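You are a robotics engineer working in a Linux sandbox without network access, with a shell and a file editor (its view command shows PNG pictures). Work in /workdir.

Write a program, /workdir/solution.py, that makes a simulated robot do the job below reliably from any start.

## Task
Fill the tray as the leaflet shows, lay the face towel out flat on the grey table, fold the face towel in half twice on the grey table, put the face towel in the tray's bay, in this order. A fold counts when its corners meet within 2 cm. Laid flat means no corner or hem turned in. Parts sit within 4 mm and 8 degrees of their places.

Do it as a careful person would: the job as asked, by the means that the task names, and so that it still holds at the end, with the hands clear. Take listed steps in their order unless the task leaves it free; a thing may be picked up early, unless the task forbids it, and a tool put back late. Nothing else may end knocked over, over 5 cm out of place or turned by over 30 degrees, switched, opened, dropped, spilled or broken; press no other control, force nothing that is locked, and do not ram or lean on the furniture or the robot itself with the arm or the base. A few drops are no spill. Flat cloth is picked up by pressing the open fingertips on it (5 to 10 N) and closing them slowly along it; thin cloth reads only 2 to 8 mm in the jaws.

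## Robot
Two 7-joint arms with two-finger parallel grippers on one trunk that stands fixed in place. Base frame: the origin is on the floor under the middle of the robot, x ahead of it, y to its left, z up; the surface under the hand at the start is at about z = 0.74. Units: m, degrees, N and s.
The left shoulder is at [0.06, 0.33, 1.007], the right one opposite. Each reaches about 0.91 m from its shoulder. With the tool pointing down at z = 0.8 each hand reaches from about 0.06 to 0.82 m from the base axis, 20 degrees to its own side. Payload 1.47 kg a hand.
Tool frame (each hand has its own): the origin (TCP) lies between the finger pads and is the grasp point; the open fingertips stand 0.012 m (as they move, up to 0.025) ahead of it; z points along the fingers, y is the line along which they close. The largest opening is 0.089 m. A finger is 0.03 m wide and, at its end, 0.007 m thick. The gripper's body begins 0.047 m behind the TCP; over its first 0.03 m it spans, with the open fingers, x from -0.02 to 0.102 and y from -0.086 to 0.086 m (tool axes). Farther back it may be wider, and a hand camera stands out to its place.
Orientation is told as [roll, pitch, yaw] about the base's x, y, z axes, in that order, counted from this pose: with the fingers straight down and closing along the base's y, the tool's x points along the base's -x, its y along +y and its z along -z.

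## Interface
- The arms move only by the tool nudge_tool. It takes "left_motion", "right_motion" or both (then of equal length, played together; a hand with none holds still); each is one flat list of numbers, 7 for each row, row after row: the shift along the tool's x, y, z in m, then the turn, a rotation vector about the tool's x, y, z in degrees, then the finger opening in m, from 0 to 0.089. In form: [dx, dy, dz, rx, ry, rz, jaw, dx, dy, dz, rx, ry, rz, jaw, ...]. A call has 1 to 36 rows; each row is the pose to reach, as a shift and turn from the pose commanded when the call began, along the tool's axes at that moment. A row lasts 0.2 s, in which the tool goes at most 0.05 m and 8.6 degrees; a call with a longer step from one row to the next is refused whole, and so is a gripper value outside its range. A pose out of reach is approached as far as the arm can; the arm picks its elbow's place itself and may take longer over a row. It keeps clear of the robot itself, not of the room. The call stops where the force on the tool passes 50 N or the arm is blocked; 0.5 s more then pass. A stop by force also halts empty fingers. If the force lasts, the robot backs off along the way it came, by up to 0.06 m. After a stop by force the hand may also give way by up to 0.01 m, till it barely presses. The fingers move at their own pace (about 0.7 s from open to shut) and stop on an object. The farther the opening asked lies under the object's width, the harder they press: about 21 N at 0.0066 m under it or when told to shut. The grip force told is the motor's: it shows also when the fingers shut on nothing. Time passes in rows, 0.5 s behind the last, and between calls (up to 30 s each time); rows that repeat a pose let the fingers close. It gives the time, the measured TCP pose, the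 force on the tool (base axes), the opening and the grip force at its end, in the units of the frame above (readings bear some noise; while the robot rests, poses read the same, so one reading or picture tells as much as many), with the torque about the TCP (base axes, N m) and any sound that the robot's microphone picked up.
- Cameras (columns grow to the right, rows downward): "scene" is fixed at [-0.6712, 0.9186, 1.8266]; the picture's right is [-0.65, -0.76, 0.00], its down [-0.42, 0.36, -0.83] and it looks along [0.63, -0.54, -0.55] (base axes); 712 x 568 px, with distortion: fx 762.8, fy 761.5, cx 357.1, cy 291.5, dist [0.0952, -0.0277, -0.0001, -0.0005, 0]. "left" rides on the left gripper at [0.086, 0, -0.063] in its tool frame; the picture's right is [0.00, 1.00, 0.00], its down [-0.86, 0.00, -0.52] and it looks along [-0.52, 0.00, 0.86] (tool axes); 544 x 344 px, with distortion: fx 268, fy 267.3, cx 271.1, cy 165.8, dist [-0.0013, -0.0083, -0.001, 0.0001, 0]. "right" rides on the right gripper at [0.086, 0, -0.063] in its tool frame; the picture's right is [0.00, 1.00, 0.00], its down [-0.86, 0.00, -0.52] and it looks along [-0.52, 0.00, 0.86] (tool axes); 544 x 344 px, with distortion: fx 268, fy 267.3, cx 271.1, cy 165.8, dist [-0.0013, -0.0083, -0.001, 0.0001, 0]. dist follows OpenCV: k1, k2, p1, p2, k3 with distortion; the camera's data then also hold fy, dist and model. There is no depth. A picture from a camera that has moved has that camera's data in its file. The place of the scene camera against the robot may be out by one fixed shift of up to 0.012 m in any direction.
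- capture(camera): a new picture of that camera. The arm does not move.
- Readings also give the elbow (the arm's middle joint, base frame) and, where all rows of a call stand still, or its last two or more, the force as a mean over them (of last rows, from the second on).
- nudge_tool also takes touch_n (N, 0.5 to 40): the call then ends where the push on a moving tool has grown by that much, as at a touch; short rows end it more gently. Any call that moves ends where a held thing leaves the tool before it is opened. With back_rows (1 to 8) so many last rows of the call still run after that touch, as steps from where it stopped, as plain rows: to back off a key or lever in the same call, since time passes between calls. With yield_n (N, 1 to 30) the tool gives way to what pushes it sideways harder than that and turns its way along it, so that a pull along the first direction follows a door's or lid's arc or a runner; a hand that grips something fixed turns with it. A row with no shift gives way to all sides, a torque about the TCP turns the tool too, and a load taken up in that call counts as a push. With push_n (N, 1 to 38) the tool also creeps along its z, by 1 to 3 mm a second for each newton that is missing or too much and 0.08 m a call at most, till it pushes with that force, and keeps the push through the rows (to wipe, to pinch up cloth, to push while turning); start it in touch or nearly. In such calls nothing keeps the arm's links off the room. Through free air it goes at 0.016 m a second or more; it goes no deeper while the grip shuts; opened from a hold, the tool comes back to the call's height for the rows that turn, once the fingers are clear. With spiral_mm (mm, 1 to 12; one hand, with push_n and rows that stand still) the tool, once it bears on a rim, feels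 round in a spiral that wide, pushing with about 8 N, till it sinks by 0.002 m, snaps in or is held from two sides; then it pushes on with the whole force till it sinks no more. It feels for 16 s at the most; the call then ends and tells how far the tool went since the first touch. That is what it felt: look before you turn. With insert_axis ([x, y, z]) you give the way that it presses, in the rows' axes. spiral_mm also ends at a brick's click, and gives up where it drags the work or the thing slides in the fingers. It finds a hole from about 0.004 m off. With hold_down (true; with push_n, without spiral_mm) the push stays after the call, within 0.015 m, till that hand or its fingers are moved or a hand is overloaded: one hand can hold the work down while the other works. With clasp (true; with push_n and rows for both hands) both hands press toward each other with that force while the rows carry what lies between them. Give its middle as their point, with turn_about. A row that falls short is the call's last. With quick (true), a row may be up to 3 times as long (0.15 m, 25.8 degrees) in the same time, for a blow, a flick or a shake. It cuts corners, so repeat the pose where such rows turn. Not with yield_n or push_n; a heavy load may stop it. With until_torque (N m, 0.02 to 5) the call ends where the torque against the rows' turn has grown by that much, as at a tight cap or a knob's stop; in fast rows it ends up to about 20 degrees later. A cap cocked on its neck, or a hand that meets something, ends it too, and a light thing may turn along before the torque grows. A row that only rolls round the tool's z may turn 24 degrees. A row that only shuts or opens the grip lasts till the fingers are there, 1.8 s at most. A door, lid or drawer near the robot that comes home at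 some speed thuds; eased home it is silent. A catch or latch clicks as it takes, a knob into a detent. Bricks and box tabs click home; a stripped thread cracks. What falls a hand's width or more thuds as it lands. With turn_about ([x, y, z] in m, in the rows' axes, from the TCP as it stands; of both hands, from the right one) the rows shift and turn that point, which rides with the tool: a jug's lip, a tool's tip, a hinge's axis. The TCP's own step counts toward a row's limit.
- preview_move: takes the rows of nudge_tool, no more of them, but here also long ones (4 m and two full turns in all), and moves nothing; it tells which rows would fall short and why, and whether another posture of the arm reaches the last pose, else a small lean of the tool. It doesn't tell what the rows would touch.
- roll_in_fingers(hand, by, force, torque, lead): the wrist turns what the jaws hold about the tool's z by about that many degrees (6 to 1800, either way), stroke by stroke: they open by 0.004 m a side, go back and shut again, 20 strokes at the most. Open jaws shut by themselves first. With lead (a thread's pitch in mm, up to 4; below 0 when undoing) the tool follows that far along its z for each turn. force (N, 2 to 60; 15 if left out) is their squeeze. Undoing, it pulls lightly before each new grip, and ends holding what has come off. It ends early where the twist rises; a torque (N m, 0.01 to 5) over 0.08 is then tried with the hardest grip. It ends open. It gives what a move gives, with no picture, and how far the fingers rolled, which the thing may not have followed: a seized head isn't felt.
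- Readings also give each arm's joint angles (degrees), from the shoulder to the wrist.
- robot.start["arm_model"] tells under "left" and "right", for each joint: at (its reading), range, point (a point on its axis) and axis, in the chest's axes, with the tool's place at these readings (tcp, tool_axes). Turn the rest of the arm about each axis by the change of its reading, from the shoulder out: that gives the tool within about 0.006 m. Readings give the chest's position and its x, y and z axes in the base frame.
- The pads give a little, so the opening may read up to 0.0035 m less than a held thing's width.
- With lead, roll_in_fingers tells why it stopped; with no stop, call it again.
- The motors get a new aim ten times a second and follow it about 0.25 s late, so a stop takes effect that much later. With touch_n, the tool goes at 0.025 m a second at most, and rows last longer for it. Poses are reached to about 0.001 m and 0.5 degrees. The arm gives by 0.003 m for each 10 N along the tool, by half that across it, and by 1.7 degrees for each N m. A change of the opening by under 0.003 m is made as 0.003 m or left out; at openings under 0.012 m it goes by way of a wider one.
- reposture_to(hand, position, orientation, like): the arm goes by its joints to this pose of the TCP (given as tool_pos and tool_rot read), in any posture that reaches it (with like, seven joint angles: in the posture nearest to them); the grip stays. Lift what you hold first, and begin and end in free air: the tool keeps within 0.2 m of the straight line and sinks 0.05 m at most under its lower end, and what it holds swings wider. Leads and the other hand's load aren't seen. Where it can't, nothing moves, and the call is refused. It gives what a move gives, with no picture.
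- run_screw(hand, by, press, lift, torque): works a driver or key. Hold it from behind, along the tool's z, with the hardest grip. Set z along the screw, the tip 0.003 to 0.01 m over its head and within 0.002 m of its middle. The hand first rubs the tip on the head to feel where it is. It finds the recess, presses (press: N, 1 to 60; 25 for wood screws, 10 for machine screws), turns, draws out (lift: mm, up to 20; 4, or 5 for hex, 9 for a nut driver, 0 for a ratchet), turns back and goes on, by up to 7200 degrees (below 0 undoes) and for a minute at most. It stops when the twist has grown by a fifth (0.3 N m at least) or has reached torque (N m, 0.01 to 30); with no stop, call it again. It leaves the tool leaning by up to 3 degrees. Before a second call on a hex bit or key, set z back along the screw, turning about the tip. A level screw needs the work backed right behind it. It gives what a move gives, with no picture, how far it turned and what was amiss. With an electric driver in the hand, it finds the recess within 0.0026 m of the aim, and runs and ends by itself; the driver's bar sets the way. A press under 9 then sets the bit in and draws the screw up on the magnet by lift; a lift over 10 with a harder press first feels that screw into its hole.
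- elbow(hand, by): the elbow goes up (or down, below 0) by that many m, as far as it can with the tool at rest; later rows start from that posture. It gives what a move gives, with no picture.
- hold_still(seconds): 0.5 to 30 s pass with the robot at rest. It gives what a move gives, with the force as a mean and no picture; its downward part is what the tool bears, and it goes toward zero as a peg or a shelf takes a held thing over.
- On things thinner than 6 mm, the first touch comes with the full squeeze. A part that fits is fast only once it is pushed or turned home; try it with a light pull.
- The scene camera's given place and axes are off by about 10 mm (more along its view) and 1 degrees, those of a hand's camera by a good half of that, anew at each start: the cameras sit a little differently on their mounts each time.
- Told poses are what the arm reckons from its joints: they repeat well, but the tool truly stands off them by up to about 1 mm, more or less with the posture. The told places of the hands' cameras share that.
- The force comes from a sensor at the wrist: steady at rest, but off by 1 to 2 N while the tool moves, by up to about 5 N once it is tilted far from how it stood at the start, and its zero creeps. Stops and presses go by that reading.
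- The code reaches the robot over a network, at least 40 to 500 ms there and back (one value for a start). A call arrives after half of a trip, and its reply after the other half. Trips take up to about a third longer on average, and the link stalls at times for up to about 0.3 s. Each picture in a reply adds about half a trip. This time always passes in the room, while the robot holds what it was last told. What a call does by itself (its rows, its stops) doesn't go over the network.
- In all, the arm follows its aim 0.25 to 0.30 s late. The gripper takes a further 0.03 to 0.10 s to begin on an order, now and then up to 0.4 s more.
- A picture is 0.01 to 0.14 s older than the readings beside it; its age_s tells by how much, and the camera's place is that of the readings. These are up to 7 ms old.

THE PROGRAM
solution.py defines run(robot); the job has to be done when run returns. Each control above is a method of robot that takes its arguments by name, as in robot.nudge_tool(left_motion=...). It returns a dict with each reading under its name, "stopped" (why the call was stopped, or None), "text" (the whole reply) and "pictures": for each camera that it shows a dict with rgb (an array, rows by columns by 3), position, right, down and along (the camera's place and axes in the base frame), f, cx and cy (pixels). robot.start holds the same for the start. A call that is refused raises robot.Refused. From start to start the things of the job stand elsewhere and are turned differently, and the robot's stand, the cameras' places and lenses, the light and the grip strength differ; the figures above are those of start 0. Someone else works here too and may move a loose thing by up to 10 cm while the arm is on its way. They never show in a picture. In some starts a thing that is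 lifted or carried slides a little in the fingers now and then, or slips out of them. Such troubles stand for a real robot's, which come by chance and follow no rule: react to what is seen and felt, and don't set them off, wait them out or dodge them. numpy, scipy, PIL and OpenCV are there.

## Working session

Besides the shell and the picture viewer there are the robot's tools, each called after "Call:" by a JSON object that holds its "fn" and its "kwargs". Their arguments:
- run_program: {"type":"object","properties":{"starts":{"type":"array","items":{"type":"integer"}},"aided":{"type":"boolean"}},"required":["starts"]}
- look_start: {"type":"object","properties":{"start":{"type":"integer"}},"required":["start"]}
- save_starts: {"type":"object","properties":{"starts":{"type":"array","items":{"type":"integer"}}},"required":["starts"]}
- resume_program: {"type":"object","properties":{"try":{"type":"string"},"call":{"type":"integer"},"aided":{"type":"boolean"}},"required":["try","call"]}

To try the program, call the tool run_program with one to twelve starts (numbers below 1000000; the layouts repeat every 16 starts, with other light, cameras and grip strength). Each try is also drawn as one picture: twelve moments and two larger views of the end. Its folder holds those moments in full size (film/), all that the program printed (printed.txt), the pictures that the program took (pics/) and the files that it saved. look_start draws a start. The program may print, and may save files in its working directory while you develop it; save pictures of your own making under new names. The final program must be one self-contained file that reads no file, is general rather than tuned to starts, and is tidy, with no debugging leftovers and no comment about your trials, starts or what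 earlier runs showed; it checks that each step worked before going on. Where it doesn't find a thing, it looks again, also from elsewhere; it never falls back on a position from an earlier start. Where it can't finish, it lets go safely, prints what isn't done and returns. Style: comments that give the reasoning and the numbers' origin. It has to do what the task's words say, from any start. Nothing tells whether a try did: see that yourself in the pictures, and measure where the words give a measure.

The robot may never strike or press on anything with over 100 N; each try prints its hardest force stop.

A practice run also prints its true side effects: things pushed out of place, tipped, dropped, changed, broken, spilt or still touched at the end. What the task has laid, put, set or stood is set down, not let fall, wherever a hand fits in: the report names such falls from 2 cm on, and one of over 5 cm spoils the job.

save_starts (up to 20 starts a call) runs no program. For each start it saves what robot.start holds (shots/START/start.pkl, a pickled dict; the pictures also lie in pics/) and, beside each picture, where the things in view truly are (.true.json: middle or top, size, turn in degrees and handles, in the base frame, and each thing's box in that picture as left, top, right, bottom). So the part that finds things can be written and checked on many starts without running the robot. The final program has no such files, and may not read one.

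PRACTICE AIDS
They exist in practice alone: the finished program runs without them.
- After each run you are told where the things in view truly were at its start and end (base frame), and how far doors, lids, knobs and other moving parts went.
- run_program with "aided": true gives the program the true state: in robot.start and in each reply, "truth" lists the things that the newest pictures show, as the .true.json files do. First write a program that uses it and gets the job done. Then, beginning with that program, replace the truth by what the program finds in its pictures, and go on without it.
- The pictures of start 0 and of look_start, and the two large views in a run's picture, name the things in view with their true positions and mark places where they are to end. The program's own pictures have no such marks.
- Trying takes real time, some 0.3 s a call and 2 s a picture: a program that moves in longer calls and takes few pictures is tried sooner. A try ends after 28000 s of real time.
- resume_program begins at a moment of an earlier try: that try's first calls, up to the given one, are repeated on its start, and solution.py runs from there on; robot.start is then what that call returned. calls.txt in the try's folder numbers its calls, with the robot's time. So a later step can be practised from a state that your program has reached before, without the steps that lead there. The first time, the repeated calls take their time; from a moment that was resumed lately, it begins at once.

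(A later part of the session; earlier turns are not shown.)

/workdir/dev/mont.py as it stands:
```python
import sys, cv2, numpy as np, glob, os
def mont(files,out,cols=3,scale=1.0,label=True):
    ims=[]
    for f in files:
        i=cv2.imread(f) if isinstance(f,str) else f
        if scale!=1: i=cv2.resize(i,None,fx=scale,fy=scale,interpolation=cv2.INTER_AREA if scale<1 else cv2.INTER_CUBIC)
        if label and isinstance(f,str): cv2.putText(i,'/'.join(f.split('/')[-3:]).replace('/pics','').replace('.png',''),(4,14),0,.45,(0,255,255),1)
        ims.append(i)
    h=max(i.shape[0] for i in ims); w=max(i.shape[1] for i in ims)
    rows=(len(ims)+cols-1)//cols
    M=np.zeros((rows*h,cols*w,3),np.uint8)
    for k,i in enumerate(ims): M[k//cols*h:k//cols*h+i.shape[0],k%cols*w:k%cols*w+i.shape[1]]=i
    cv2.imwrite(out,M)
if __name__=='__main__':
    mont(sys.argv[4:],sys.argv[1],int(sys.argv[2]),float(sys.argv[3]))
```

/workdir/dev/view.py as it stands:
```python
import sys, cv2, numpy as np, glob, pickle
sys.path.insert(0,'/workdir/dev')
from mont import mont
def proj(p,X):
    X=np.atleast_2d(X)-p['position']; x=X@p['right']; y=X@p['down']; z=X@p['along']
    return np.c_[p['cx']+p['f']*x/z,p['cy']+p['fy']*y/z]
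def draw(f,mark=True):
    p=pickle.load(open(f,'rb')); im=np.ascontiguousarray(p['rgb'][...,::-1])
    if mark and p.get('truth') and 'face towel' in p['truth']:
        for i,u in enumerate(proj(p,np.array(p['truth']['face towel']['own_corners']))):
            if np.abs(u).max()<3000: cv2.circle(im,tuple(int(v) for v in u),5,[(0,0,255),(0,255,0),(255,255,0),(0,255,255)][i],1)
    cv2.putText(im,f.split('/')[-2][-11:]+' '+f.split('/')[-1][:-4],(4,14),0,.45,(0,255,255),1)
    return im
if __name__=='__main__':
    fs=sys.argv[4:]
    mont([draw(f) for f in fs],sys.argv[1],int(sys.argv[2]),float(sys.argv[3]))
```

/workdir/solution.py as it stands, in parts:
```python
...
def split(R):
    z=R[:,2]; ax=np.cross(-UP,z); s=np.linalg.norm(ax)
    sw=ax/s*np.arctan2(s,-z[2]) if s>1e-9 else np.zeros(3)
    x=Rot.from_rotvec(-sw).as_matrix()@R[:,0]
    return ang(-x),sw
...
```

View /workdir/tmp/m.png

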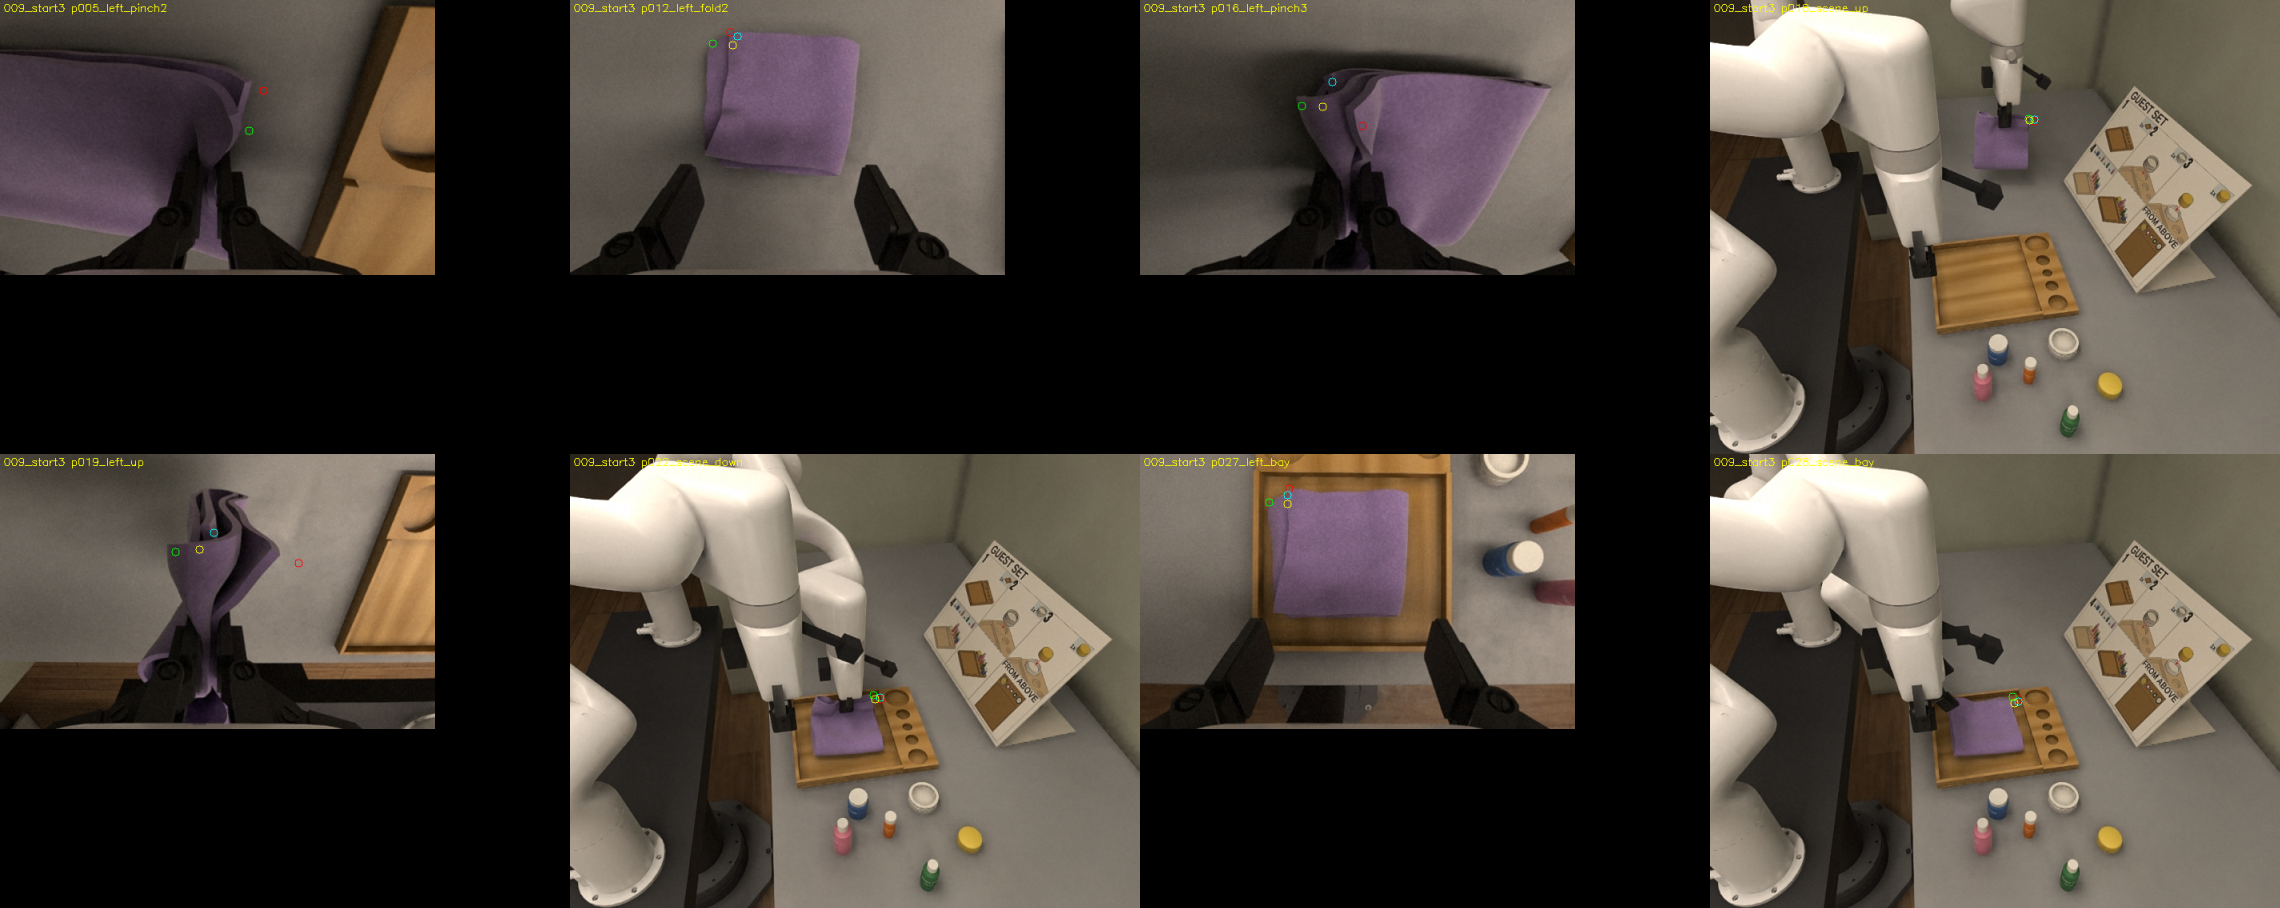

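```bash
mkdir -p /workdir/src && cd /workdir && cat > src/10_geometry.py <<'EOF'
from collections import namedtuple

import cv2
import numpy as np
from scipy.optimize import least_squares
from scipy.spatial.transform import Rotation

# ---------------------------------------------------------------------------------------
# Geometry. Metres and degrees in the robot's base frame unless said otherwise.
# ---------------------------------------------------------------------------------------

TABLE = 0.74                                  # height of the table top, from the job's data
UP = np.array([0.0, 0.0, 1.0])
HANDS = ("left", "right")
OTHER = {"left": "right", "right": "left"}
SHOULDER = {"left": np.array([0.06, 0.33, 1.007]), "right": np.array([0.06, -0.33, 1.007])}
FINGERS_DOWN = np.diag([-1.0, 1.0, -1.0])     # the tool's axes at roll = pitch = yaw = 0
OPEN = 0.089
CAMERA_AT = np.array([0.086, 0.0, -0.063])    # a hand's camera in its tool frame
CAMERA_PITCH = 31.3                           # its view against the fingers: asin(0.52)

# A hand's pose, told by the point midway between the fingertips: they touch things first.
Pose = namedtuple("Pose", "tip axes jaw")


class Unfinished(Exception):
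    """A step cannot be done; the text says why."""


def unit(v):
    return np.asarray(v, float) / max(np.linalg.norm(v), 1e-12)


def level(v):
    """The horizontal part of a vector."""
    return np.array([v[0], v[1], 0.0])


def at_height(p, z):
    return np.array([p[0], p[1], z])


def span(v):
    """Horizontal length."""
    return float(np.hypot(v[0], v[1]))


def heading(degrees):
    return np.array([np.cos(np.radians(degrees)), np.sin(np.radians(degrees)), 0.0])


def bearing(v):
    return float(np.degrees(np.arctan2(v[1], v[0])))


def wrap(degrees):
    return (degrees + 180.0) % 360.0 - 180.0


def turn(vector):
    """Rotation matrix of a rotation vector in degrees."""
    return Rotation.from_rotvec(vector, degrees=True).as_matrix()


def leaned(axes, by, toward):
    """The same tool axes with the fingers swung from straight down toward a bearing."""
    return turn(np.cross(heading(toward), UP) * by) @ axes


def facing(yaw, lean=0.0, toward=0.0):
    """Tool axes with the camera looking along the bearing yaw and the jaws closing across it."""
    return leaned(turn(UP * yaw) @ FINGERS_DOWN, lean, toward)


def yaw_and_swing(axes):
    """Splits tool axes into a yaw about the vertical and the swing (rotation vector) after it."""
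    pivot = np.cross(-UP, axes[:, 2])
    swing = unit(pivot) * np.degrees(np.arctan2(np.linalg.norm(pivot), -axes[2, 2]))
    return bearing(turn(-swing) @ -axes[:, 0]), swing


def tip_lead(jaw):
    """How far the fingertips stand ahead of the TCP. They swing on 55 mm links, which gives
    the stated 12 mm when open and 25 mm at most."""
    return np.sqrt(0.055 ** 2 - (jaw / 2 - 0.0086) ** 2) - 0.030


def tcp_of(pose):
    return pose.tip - pose.axes[:, 2] * tip_lead(pose.jaw)


def in_reach(hand, pose):
    """By the arm model, the wrist joint lies 0.247 behind the TCP and 0.076 off the tool's
    axis, and gets 0.649 from the shoulder. The last 0.017 are left: the arm is weak there."""
    along = pose.axes[:, 2]
    v = tcp_of(pose) - 0.247 * along - SHOULDER[hand]
    axial = v @ along
    return np.hypot(axial, np.linalg.norm(v - axial * along) - 0.076) < 0.632


def wrist_twist(hand, pose):
    """The yaw against the arm's own bearing, 0 to 360: the last joint ends near 0 and 360."""
    return (yaw_and_swing(pose.axes)[0] - bearing(pose.tip - SHOULDER[hand])) % 360.0


def twist_ok(hand, pose, margin=25.0):
    return margin < wrist_twist(hand, pose) < 360.0 - margin


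def reaching(hand, tip, axes, jaw):
    """The pose asked for, leaned away from the shoulder just as far as the reach needs."""
    tip = np.asarray(tip, float)
    for lean in range(0, 66):
        pose = Pose(tip, leaned(axes, lean, bearing(tip - SHOULDER[hand])), jaw)
        if in_reach(hand, pose):
            break
    return pose


def looking(place, yaw, slant=0.0):
    """The pose that puts a hand's camera at a place, looking down, or slant degrees ahead."""
    axes = facing(yaw, CAMERA_PITCH - slant, yaw + 180.0)
    return Pose(np.asarray(place, float) + axes @ (UP * tip_lead(OPEN) - CAMERA_AT), axes, OPEN)


EOF
cat > src/20_view.py <<'EOF'
# ---------------------------------------------------------------------------------------
# Pictures
# ---------------------------------------------------------------------------------------

class View:
    """One picture of a hand's camera. mount is that camera's error on its mount (a shift and
    a rotation vector in its own axes); it is shared, so older views gain from a calibration."""

    def __init__(self, picture, mount, pose):
        self.rgb = np.asarray(picture["rgb"], np.float32)
        self.mount, self.pose = mount, pose
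        self.told_place = np.asarray(picture["position"], float)
        told = np.column_stack([picture[k] for k in ("right", "down", "along")])
        self.told_axes = Rotation.from_matrix(told).as_matrix()
        self.focal = np.array([picture["f"], picture.get("fy", picture["f"])])
        self.centre = np.array([picture["cx"], picture["cy"]])
        self.dist = np.asarray(picture.get("dist", np.zeros(5)), float)
        self.size = np.array(self.rgb.shape[1::-1])

    def frame(self, mount=None):
        mount = self.mount if mount is None else mount
        return self.told_place + self.told_axes @ mount[:3], self.told_axes @ turn(mount[3:])

    @property
    def place(self):
        return self.frame()[0]

    def project(self, points, mount=None):
        """Pixels of points (any shape, last axis xyz)."""
        place, axes = self.frame(mount)
        local = (np.asarray(points) - place) @ axes
        depth = np.maximum(local[..., 2], 1e-3)
        x, y = local[..., 0] / depth, local[..., 1] / depth
        k1, k2, p1, p2, k3 = self.dist
        r2 = np.minimum(x * x + y * y, 2.0)   # the lens model only holds inside the picture
        radial = 1 + r2 * (k1 + r2 * (k2 + r2 * k3))
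        bent = [x * radial + 2 * p1 * x * y + p2 * (r2 + 2 * x * x),
                y * radial + 2 * p2 * x * y + p1 * (r2 + 2 * y * y)]
        return np.stack(bent, -1) * self.focal + self.centre

    def on_plane(self, pixels, z):
        """Where the rays of pixels meet the level plane at height z."""
        pixels = np.asarray(pixels, float)
        ideal = cv2.undistortPoints(((pixels - self.centre) / self.focal).reshape(-1, 1, 2),
                                    np.eye(3), self.dist).reshape(-1, 2)
        place, axes = self.frame()
        rays = np.column_stack([ideal, np.ones(len(ideal))]) @ axes.T
        reach = (z - place[2]) / np.minimum(rays[:, 2], -1e-3)
        return (place + rays * reach[:, None]).reshape(pixels.shape[:-1] + (3,))


EOF
cat > src/30_robot.py <<'EOF'
# ---------------------------------------------------------------------------------------
# Moving
# ---------------------------------------------------------------------------------------

class Arms:
    """Moves the hands through absolute poses and keeps the newest readings."""

    def __init__(self, robot):
        self.robot = robot
        self.now = robot.start
        self.jaw = {hand: min(OPEN, self.now[hand + "_width"]) for hand in HANDS}
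        self.mount = {hand: np.zeros(6) for hand in HANDS}

    def call(self, control, **arguments):
        reply = getattr(self.robot, control)(**arguments)
        if "left_tool_pos" in reply:
            self.now = reply
        return reply

    def width(self, hand):
        return self.now[hand + "_width"]

    def force(self, hand):
        return np.array(self.now.get(hand + "_mean force", self.now[hand + "_ft_force"]))

    def pose(self, hand):
        """The measured pose, with the opening last asked for."""
        turned = Rotation.from_euler("xyz", self.now[hand + "_tool_rot"], degrees=True)
        axes = turned.as_matrix() @ FINGERS_DOWN
        tip = self.now[hand + "_tool_pos"] + axes[:, 2] * tip_lead(self.jaw[hand])
        return Pose(tip, axes, self.jaw[hand])

    def look(self, hand):
        picture = self.call("capture", camera=hand)["pictures"][hand]
        return View(picture, self.mount[hand], self.pose(hand))

    def play(self, rows, **options):
        """Sends rows (hand: poses) as they are, as shifts and turns from the present pose."""
        for hand, poses in rows.items():
            here = self.pose(hand)
            flat = []
            for pose in poses:
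                flat += list(here.axes.T @ (tcp_of(pose) - tcp_of(here)))
                flat += list(Rotation.from_matrix(here.axes.T @ pose.axes).as_rotvec(degrees=True))
                flat.append(min(max(pose.jaw, 0.0), OPEN))
            options[hand + "_motion"] = [float(v) for v in flat]
        reply = self.call("nudge_tool", **options)
        for hand, poses in rows.items():
            self.jaw[hand] = poses[-1].jaw
        return reply

    def legs(self, hand, ways):
        """Each leg to the ways as (start, end, start yaw, end yaw). The yaws are counted on,
        so that the hand turns the way round that its last joint allows."""
        start = self.pose(hand)
        joint = self.now[hand + "_joint angles"][6] * (1 if hand == "left" else -1)
        rough = bearing(start.tip - SHOULDER[hand]) + 180.0 + joint
        yaw = rough + wrap(yaw_and_swing(start.axes)[0] - rough)
        for end in ways:
            goal = bearing(end.tip - SHOULDER[hand]) + wrist_twist(hand, end)
            if abs(wrap(goal - yaw)) < 20.0:
                goal = yaw + wrap(goal - yaw)
            yield start, end, yaw, goal
            start, yaw = end, goal

    def go(self, ways, step=0.04, twist=8.0, **options):
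        """Moves the hands together through their ways (hand: pose or list of poses) by at
        most step metres and twist degrees a row. Tells whether they got there unstopped."""
        ways = {hand: [w] if isinstance(w, Pose) else w for hand, w in ways.items()}
        rows = {hand: [] for hand in ways}
        for together in zip(*[self.legs(hand, w) for hand, w in ways.items()]):
            count = 1
            for start, end, yaw, goal in together:
                swing = np.linalg.norm(yaw_and_swing(end.axes)[1] - yaw_and_swing(start.axes)[1])
                angle = np.hypot(goal - yaw, swing)
                length = np.linalg.norm(end.tip - start.tip)
                count = max(count, int(np.ceil(max(length / step, angle / twist) - 1e-6)))
            for hand, (start, end, yaw, goal) in zip(ways, together):
                first, last = yaw_and_swing(start.axes)[1], yaw_and_swing(end.axes)[1]
                for f in np.arange(1, count + 1) / count:
                    axes = turn(first + f * (last - first)) @ facing(yaw + f * (goal - yaw))
                    rows[hand].append(Pose(start.tip + f * (end.tip - start.tip), axes,
                                           start.jaw + f * (end.jaw - start.jaw)))
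        total = len(next(iter(rows.values())))
        for part in np.array_split(np.arange(total), -(-total // 36)):   # 36 rows fit a call
            reply = self.play({hand: [r[i] for i in part] for hand, r in rows.items()}, **options)
            if reply["stopped"] or not all(self.near(h, r[part[-1]]) for h, r in rows.items()):
                return False
        return True

    def near(self, hand, pose, within=0.012, degrees=3.0):
        here = self.pose(hand)
        angle = np.degrees(Rotation.from_matrix(here.axes.T @ pose.axes).magnitude())
        return np.linalg.norm(here.tip - pose.tip) < within and angle < degrees


EOF
cat > dev/hooks.py <<'EOF'
# ======== development hooks (not part of the final program) ========
import os, pickle, time, re
LOG = open('log.txt', 'w')
_m = re.search(r'start(\d+)', os.getcwd()); START = int(_m.group(1)) if _m else 0
DEV = {'n': 0, 'truth': None, 'arms': None}
def rnd(a, n=3): return np.round(np.asarray(a, float), n).tolist()
def log(*a):
    t = DEV['arms'].now['t'] if DEV['arms'] else 0
    print('[%d %.0fs]' % (DEV['n'], t), *a, file=LOG, flush=True)
def truth():
    t = DEV['truth']
    return None if t is None else {x['name']: x for x in (t['things'] if isinstance(t, dict) else t)}
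_call, _go = Arms.call, Arms.go
def call(self, control, **k):
    DEV['arms'] = self
    try:
        r = _call(self, control, **k)
    except Exception as e:
        log('REFUSED', control, e); raise
    DEV['n'] += 1
    if 'truth' in r: DEV['truth'] = r['truth']
    if r.get('stopped') and 'as was asked' not in r['stopped']: log('STOP', r['stopped'][:150])
    for l in r['text'].split('\n'):
        if 'out of reach' in l or 'sound' in l.lower() or 'heard' in l.lower(): log('TEXT', l[:220], self.now['left_joint angles'] if l.startswith('left') else self.now['right_joint angles'])
    if control == 'capture':
        h = k['camera']; p = dict(r['pictures'][h]); p['truth'] = truth(); p['hand'] = h
        if h != 'scene': p['mount'] = self.mount[h].copy(); p['pose'] = tuple(self.pose(h))
        pickle.dump(p, open('p%03d_%s.pkl' % (DEV['n'], h), 'wb'))
    return r
Arms.call = call
EOF
cat > dev/e9.py <<'EOF'
def run(robot):
    a=Arms(robot); DEV['truth']=robot.start['truth']; T=truth(); bay=np.array(T["tray's bay"]['top']); c=bay+[.034,0,0]
    a.go({'left':looking([.45,.36,1.17],180),'right':looking([.42,-.32,1.2],180)}); a.look('right'); a.look('left')
    a.go({'right':looking([.65,-.25,1.2],180),'left':looking([.62,.3,1.2],180)}); a.look('right'); a.look('left')
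    a.go({'left':looking([.45,.42,1.15],180)})
    for d,z,yaw,sl in (((0,0),1.04,180,0),((.03,0),1.02,270,0),((.03,0),1.02,110,0),((.1,.0),.93,180,0),((.11,.05),.93,270,20),((.11,-.05),.93,110,20),((.14,0),1.0,200,25),((-.02,.02),1.0,300,15)):
        p=looking([c[0]+d[0],c[1]+d[1],z],yaw,sl); log(in_reach('right',p),wrist_twist('right',p))
        if in_reach('right',p): a.go({'right':p}); a.look('right')
    for n in ['small soap dish','bath foam bottle','lip balm stick','body oil bottle','foot soak jar','round guest soap']:
        q=np.array(T[n]['centre']); az=bearing(q-SHOULDER['right'])
        a.go({'right':looking([q[0],q[1],.98],az+180)}); a.look('right'); log(n,a.now['right_joint angles'])
    a.go({'right':looking([.42,c[1]-.38,1.15],160)})
    for d,z,yaw,sl in (((0,0.04),1.04,160,0),((.03,0.04),1.02,230,0),((.03,0.04),1.02,70,0),((.1,.06),.93,160,0),((.05,.1),1.,250,15)):
        p=looking([c[0]+d[0],c[1]+d[1],z],yaw,sl); log(in_reach('left',p),wrist_twist('left',p))
        if in_reach('left',p): a.go({'left':p}); a.look('left')
    p=looking([c[0],c[1]+.3,1.1],180)
    for j in (.089,.05,.02,0): a.go({'left':[p._replace(jaw=j)]*4}); a.look('left')
EOF
cat src/*.py dev/hooks.py dev/e9.py > solution.py
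```

```text
(no output)
```

Call:
{"fn": "run_program", "kwargs": {"starts": [0,2,6,11,12,13], "aided": true}}

```text
start 0: the program ran to its end; ended at 107 s after 54 calls; force stops 0; side effects: none; picture: runs/010_start0/film.png
truly, at the start (base frame, m): small soap dish middle [0.271, -0.368, 0.751], turned 2.0 degrees; bath foam bottle middle [0.435, -0.279, 0.782], turned 3.0 degrees; lip balm stick middle [0.355, -0.342, 0.771], turned -43.0 degrees; body oil bottle middle [0.233, -0.275, 0.776], turned 54.0 degrees; foot soak jar middle [0.532, -0.431, 0.766], turned -95.0 degrees; round guest soap middle [0.541, -0.295, 0.751], turned -22.0 degrees; face towel middle [0.396, 0.225, 0.757], its own corners [[0.352, 0.264, 0.743], [0.299, 0.169, 0.743], [0.554, 0.208, 0.743], [0.37, 0.334, 0.751]], 40% lying open; grey table top [0.57, 0.109, 0.74], turned 90.0 degrees; tray's bay top [0.361, -0.117, 0.746], turned 90.0 degrees; guest tray middle [0.395, -0.117, 0.751], turned -90.0 degrees; leaflet middle [0.727, 0.175, 0.873], turned -86.0 degrees
truly, at the end (base frame, m): small soap dish middle [0.271, -0.368, 0.751], turned 2.0 degrees; bath foam bottle middle [0.435, -0.279, 0.782], turned 3.0 degrees; lip balm stick middle [0.355, -0.342, 0.771], turned -43.0 degrees; body oil bottle middle [0.233, -0.275, 0.776], turned 54.0 degrees; foot soak jar middle [0.532, -0.431, 0.766], turned -95.0 degrees; round guest soap middle [0.541, -0.295, 0.751], turned -22.0 degrees; face towel middle [0.396, 0.225, 0.757], its own corners [[0.352, 0.264, 0.743], [0.299, 0.169, 0.743], [0.554, 0.208, 0.743], [0.37, 0.334, 0.751]], 40% lying open; grey table top [0.57, 0.109, 0.74], turned 90.0 degrees; tray's bay top [0.361, -0.117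, 0.746], turned 90.0 degrees; guest tray middle [0.395, -0.117, 0.751], turned -90.0 degrees; leaflet middle [0.727, 0.175, 0.873], turned -86.0 degrees

start 2: the program ran to its end; ended at 87 s after 50 calls; force stops 0; side effects: none; picture: runs/010_start2/film.png
truly, at the start (base frame, m): small soap dish middle [0.514, -0.401, 0.751], turned 129.0 degrees; bath foam bottle middle [0.452, -0.537, 0.782], turned -12.0 degrees; lip balm stick middle [0.512, -0.47, 0.771], turned 152.0 degrees; body oil bottle middle [0.387, -0.453, 0.776], turned 102.0 degrees; foot soak jar middle [0.742, -0.279, 0.766], turned -107.0 degrees; round guest soap middle [0.381, -0.379, 0.751], turned -74.0 degrees; face towel middle [0.498, 0.092, 0.761], its own corners [[0.476, 0.124, 0.743], [0.392, 0.055, 0.743], [0.601, -0.023, 0.743], [0.494, 0.173, 0.786]], 35% lying open; grey table top [0.67, 0.009, 0.74], turned 90.0 degrees; tray's bay top [0.461, -0.216, 0.746], turned 90.0 degrees; guest tray middle [0.495, -0.216, 0.751], turned -90.0 degrees; leaflet middle [0.803, 0.013, 0.873], turned -96.0 degrees
truly, at the end (base frame, m): small soap dish middle [0.514, -0.401, 0.751], turned 129.0 degrees; bath foam bottle middle [0.452, -0.537, 0.782], turned -12.0 degrees; lip balm stick middle [0.512, -0.47, 0.771], turned 152.0 degrees; body oil bottle middle [0.387, -0.453, 0.776], turned 102.0 degrees; foot soak jar middle [0.742, -0.279, 0.766], turned -107.0 degrees; round guest soap middle [0.381, -0.379, 0.751], turned -74.0 degrees; face towel middle [0.498, 0.092, 0.761], its own corners [[0.476, 0.124, 0.743], [0.392, 0.055, 0.743], [0.601, -0.023, 0.743], [0.494, 0.173, 0.786]], 35% lying open; grey table top [0.67, 0.009, 0.74],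 turned 90.0 degrees; tray's bay top [0.461, -0.216, 0.746], turned 90.0 degrees; leaflet middle [0.803, 0.013, 0.873], turned -96.0 degrees; guest tray middle [0.495, -0.216, 0.751], turned -90.0 degrees

start 6: the program ran to its end; ended at 102 s after 54 calls; force stops 0; side effects: none; picture: runs/010_start6/film.png
truly, at the start (base frame, m): small soap dish middle [0.75, -0.361, 0.751], turned -162.0 degrees; bath foam bottle middle [0.88, -0.253, 0.782], turned 1.0 degrees; lip balm stick middle [0.53, -0.309, 0.771], turned -5.0 degrees; body oil bottle middle [0.587, -0.323, 0.776], turned -175.0 degrees; foot soak jar middle [0.646, -0.356, 0.766], turned 121.0 degrees; round guest soap middle [0.709, -0.251, 0.751], turned 60.0 degrees; face towel middle [0.633, 0.264, 0.757], its own corners [[0.599, 0.331, 0.743], [0.51, 0.251, 0.743], [0.748, 0.189, 0.743], [0.751, 0.354, 0.745]], 41% lying open; grey table top [0.77, 0.159, 0.74], turned 90.0 degrees; tray's bay top [0.561, -0.066, 0.746], turned 90.0 degrees; guest tray middle [0.595, -0.066, 0.751], turned -90.0 degrees
truly, at the end (base frame, m): small soap dish middle [0.75, -0.361, 0.751], turned -162.0 degrees; bath foam bottle middle [0.88, -0.253, 0.782], turned 1.0 degrees; lip balm stick middle [0.53, -0.309, 0.771], turned -5.0 degrees; body oil bottle middle [0.587, -0.323, 0.776], turned -175.0 degrees; foot soak jar middle [0.646, -0.356, 0.766], turned 121.0 degrees; round guest soap middle [0.709, -0.251, 0.751], turned 60.0 degrees; face towel middle [0.633, 0.264, 0.757], its own corners [[0.599, 0.331, 0.743], [0.51, 0.251, 0.743], [0.748, 0.189, 0.743], [0.751, 0.354, 0.745]], 41% lying open; grey table top [0.77, 0.159, 0.74], turned 90.0 degrees; tray's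 bay top [0.561, -0.066, 0.746], turned 90.0 degrees; leaflet middle [0.9, 0.139, 0.873], turned -89.0 degrees; guest tray middle [0.595, -0.066, 0.751], turned -90.0 degrees

start 11: the program ran to its end; ended at 105 s after 54 calls; force stops 0; side effects: none; picture: runs/010_start11/film.png
truly, at the start (base frame, m): small soap dish middle [0.299, -0.304, 0.751], turned -4.0 degrees; bath foam bottle middle [0.335, -0.394, 0.782], turned 143.0 degrees; lip balm stick middle [0.627, -0.083, 0.771], turned 178.0 degrees; body oil bottle middle [0.41, -0.317, 0.776], turned 57.0 degrees; foot soak jar middle [0.539, -0.342, 0.766], turned 103.0 degrees; round guest soap middle [0.478, -0.281, 0.751], turned 174.0 degrees; face towel middle [0.488, 0.254, 0.761], its own corners [[0.442, 0.29, 0.743], [0.394, 0.183, 0.743], [0.649, 0.246, 0.743], [0.472, 0.362, 0.745]], 34% lying open; grey table top [0.62, 0.109, 0.74], turned 90.0 degrees; tray's bay top [0.411, -0.117, 0.746], turned 90.0 degrees; guest tray middle [0.445, -0.116, 0.751], turned -90.0 degrees; leaflet middle [0.813, 0.098, 0.873], turned -101.0 degrees
truly, at the end (base frame, m): small soap dish middle [0.299, -0.304, 0.751], turned -4.0 degrees; bath foam bottle middle [0.335, -0.394, 0.782], turned 143.0 degrees; lip balm stick middle [0.627, -0.083, 0.771], turned 178.0 degrees; body oil bottle middle [0.41, -0.317, 0.776], turned 57.0 degrees; foot soak jar middle [0.539, -0.342, 0.766], turned 103.0 degrees; round guest soap middle [0.478, -0.281, 0.751], turned 174.0 degrees; face towel middle [0.488, 0.254, 0.761], its own corners [[0.442, 0.29, 0.743], [0.394, 0.183, 0.743], [0.649, 0.246, 0.743], [0.472, 0.362, 0.745]], 34% lying open; grey table top [0.62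, 0.109, 0.74], turned 90.0 degrees; tray's bay top [0.411, -0.117, 0.746], turned 90.0 degrees; guest tray middle [0.445, -0.116, 0.751], turned -90.0 degrees

start 12: the program ran to its end; ended at 82 s after 50 calls; force stops 0; side effects: none; picture: runs/010_start12/film.png
truly, at the start (base frame, m): small soap dish middle [0.449, -0.489, 0.751], turned -14.0 degrees; bath foam bottle middle [0.477, -0.58, 0.782], turned 180.0 degrees; lip balm stick middle [0.389, -0.558, 0.771], turned 37.0 degrees; body oil bottle middle [0.37, -0.476, 0.776], turned 45.0 degrees; foot soak jar middle [0.682, -0.385, 0.766], turned -78.0 degrees; round guest soap middle [0.62, -0.423, 0.751], turned 89.0 degrees; face towel middle [0.507, 0.048, 0.759], its own corners [[0.474, 0.109, 0.743], [0.386, 0.036, 0.743], [0.632, -0.03, 0.743], [0.571, 0.157, 0.745]], 38% lying open; grey table top [0.62, -0.041, 0.74], turned 90.0 degrees; tray's bay top [0.411, -0.267, 0.746], turned 90.0 degrees; guest tray middle [0.445, -0.266, 0.751], turned -90.0 degrees; leaflet middle [0.788, -0.074, 0.873], turned -81.0 degrees
truly, at the end (base frame, m): small soap dish middle [0.449, -0.489, 0.751], turned -14.0 degrees; bath foam bottle middle [0.477, -0.58, 0.782], turned 180.0 degrees; lip balm stick middle [0.389, -0.558, 0.771], turned 37.0 degrees; body oil bottle middle [0.37, -0.476, 0.776], turned 45.0 degrees; foot soak jar middle [0.682, -0.385, 0.766], turned -78.0 degrees; round guest soap middle [0.62, -0.423, 0.751], turned 89.0 degrees; face towel middle [0.507, 0.048, 0.759], its own corners [[0.474, 0.109, 0.743], [0.386, 0.036, 0.743], [0.632, -0.03, 0.743], [0.571, 0.157, 0.745]], 38% lying open; grey table top [0.62, -0.041, 0.74], turned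 90.0 degrees; tray's bay top [0.411, -0.267, 0.746], turned 90.0 degrees; guest tray middle [0.445, -0.266, 0.751], turned -90.0 degrees; leaflet middle [0.788, -0.074, 0.873], turned -81.0 degrees

start 13: the program ran to its end; ended at 82 s after 54 calls; force stops 0; side effects: none; picture: runs/010_start13/film.png
truly, at the start (base frame, m): small soap dish middle [0.404, -0.351, 0.751], turned -65.0 degrees; bath foam bottle middle [0.773, -0.231, 0.782], turned -13.0 degrees; lip balm stick middle [0.595, -0.341, 0.771], turned -50.0 degrees; body oil bottle middle [0.779, -0.376, 0.776], turned 121.0 degrees; foot soak jar middle [0.426, -0.503, 0.766], turned 139.0 degrees; round guest soap middle [0.57, -0.437, 0.751], turned 33.0 degrees; face towel middle [0.575, 0.2, 0.758], its own corners [[0.561, 0.255, 0.743], [0.462, 0.224, 0.743], [0.676, 0.099, 0.744], [0.677, 0.279, 0.745]], 35% lying open; grey table top [0.67, 0.058, 0.74], turned 90.0 degrees; tray's bay top [0.461, -0.167, 0.746], turned 90.0 degrees; guest tray middle [0.495, -0.167, 0.751], turned -90.0 degrees; leaflet middle [0.864, 0.033, 0.873], turned -77.0 degrees
truly, at the end (base frame, m): small soap dish middle [0.404, -0.351, 0.751], turned -65.0 degrees; bath foam bottle middle [0.773, -0.231, 0.782], turned -13.0 degrees; lip balm stick middle [0.595, -0.341, 0.771], turned -50.0 degrees; body oil bottle middle [0.779, -0.376, 0.776], turned 121.0 degrees; foot soak jar middle [0.426, -0.503, 0.766], turned 139.0 degrees; round guest soap middle [0.57, -0.437, 0.751], turned 33.0 degrees; face towel middle [0.575, 0.2, 0.758], its own corners [[0.561, 0.255, 0.743], [0.462, 0.224, 0.743], [0.676, 0.099, 0.744], [0.677, 0.279, 0.745]], 35% lying open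; grey table top [0.67, 0.058, 0.74], turned 90.0 degrees; tray's bay top [0.461, -0.167, 0.746], turned 90.0 degrees; guest tray middle [0.495, -0.167, 0.751], turned -90.0 degrees
```

```bash
cd /workdir; grep -E "TEXT|STOP|False" runs/010*/log.txt | cut -c1-300; grep -h -E "soap|bottle|jar|stick" runs/010_start{0,6}/log.txt; python3 dev/view.py tmp/m.png 5 0.75 $(ls runs/010_start11/*.pkl | head -25)
```

```text
runs/010_start0/log.txt:[24 54s] TEXT right hand out of reach, approached as far as the arm can: row 14 (row 14: joint 2, 4 at its end (1 is at the shoulder); short by 0.006 m and 2.0 degrees) [58.5, -116.4, -46.7, 181.3, -65.5, 104.1, 32.2]
runs/010_start0/log.txt:[28 60s] TEXT right hand out of reach, approached as far as the arm can: row 3 (row 3: joint 4 at its end (1 is at the shoulder); short by 0.032 m and 3.0 degrees) [48.4, -104.8, -67.4, 180.9, -90.2, 83.3, 46.9]
runs/010_start0/log.txt:[30 62s] TEXT right hand out of reach, approached as far as the arm can: row 1 (row 1: joint 4 at its end (1 is at the shoulder); short by 0.035 m and 4.0 degrees) [48.9, -107.5, -67.6, 181.0, -89.7, 85.7, 46.0]
runs/010_start11/log.txt:[24 54s] TEXT right hand out of reach, approached as far as the arm can: row 14 (row 14: joint 2, 4 at its end (1 is at the shoulder); short by 0.014 m and 6.0 degrees) [60.3, -115.3, -56.0, 181.3, -74.1, 97.5, 29.8]
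runs/010_start11/log.txt:[26 56s] TEXT right hand out of reach, approached as far as the arm can: row 1 (row 1: joint 2, 4 at its end (1 is at the shoulder); short by 0.009 m and 3.0 degrees) [59.0, -115.8, -56.0, 181.2, -74.3, 98.2, 31.6]
runs/010_start12/log.txt:[38 65s] False 286.06256942612913
runs/010_start12/log.txt:[42 72s] False 303.2769726494565
runs/010_start2/log.txt:[30 54s] TEXT right hand out of reach, approached as far as the arm can: row 4 (row 4: the arm would meet the robot's body; short by 0.009 m and 0.0 degrees) [119.2, 62.8, -122.4, 174.1, 81.8, 42.8, -51.0]
runs/010_start2/log.txt:[34 62s] TEXT right hand out of reach, approached as far as the arm can: row 10 (row 10: the arm would meet the robot's body; short by 0.012 m and 0.0 degrees) [11.6, -57.9, -40.3, 180.7, -61.7, 29.3, 35.9]
runs/010_start2/log.txt:[38 69s] False 280.26515873622594
runs/010_start2/log.txt:[42 76s] False 297.36294819466883
[25 54s] small soap dish [58.5, -116.4, -46.7, 181.3, -65.5, 104.1, 32.2]
[27 57s] bath foam bottle [68.6, -89.0, -70.7, 169.4, -95.3, 73.4, 53.5]
[29 60s] lip balm stick [48.4, -104.8, -67.4, 180.9, -90.2, 83.3, 46.9]
[31 62s] body oil bottle [48.9, -107.5, -67.6, 181.0, -89.7, 85.7, 46.0]
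[33 65s] foot soak jar [71.2, -87.6, -77.5, 150.7, -104.3, 76.2, 57.2]
[35 67s] round guest soap [87.3, -86.3, -77.7, 150.2, -103.2, 74.6, 57.0]
[25 53s] small soap dish [-17.8, 25.2, 14.7, 112.6, -19.3, 12.6, 14.1]
[27 55s] bath foam bottle [-4.6, 50.2, 14.7, 70.5, -20.0, 30.1, 11.3]
[29 59s] lip balm stick [-8.2, -11.2, 17.0, 159.1, 29.3, 0.3, -22.5]
[31 61s] body oil bottle [-28.4, -1.8, 29.5, 149.2, 0.7, 1.0, 0.1]
[33 64s] foot soak jar [-26.9, 9.0, 22.1, 136.5, -17.3, 4.3, 13.1]
[35 66s] round guest soap [-13.2, 19.8, 18.5, 120.8, -25.0, 10.0, 19.8]
```

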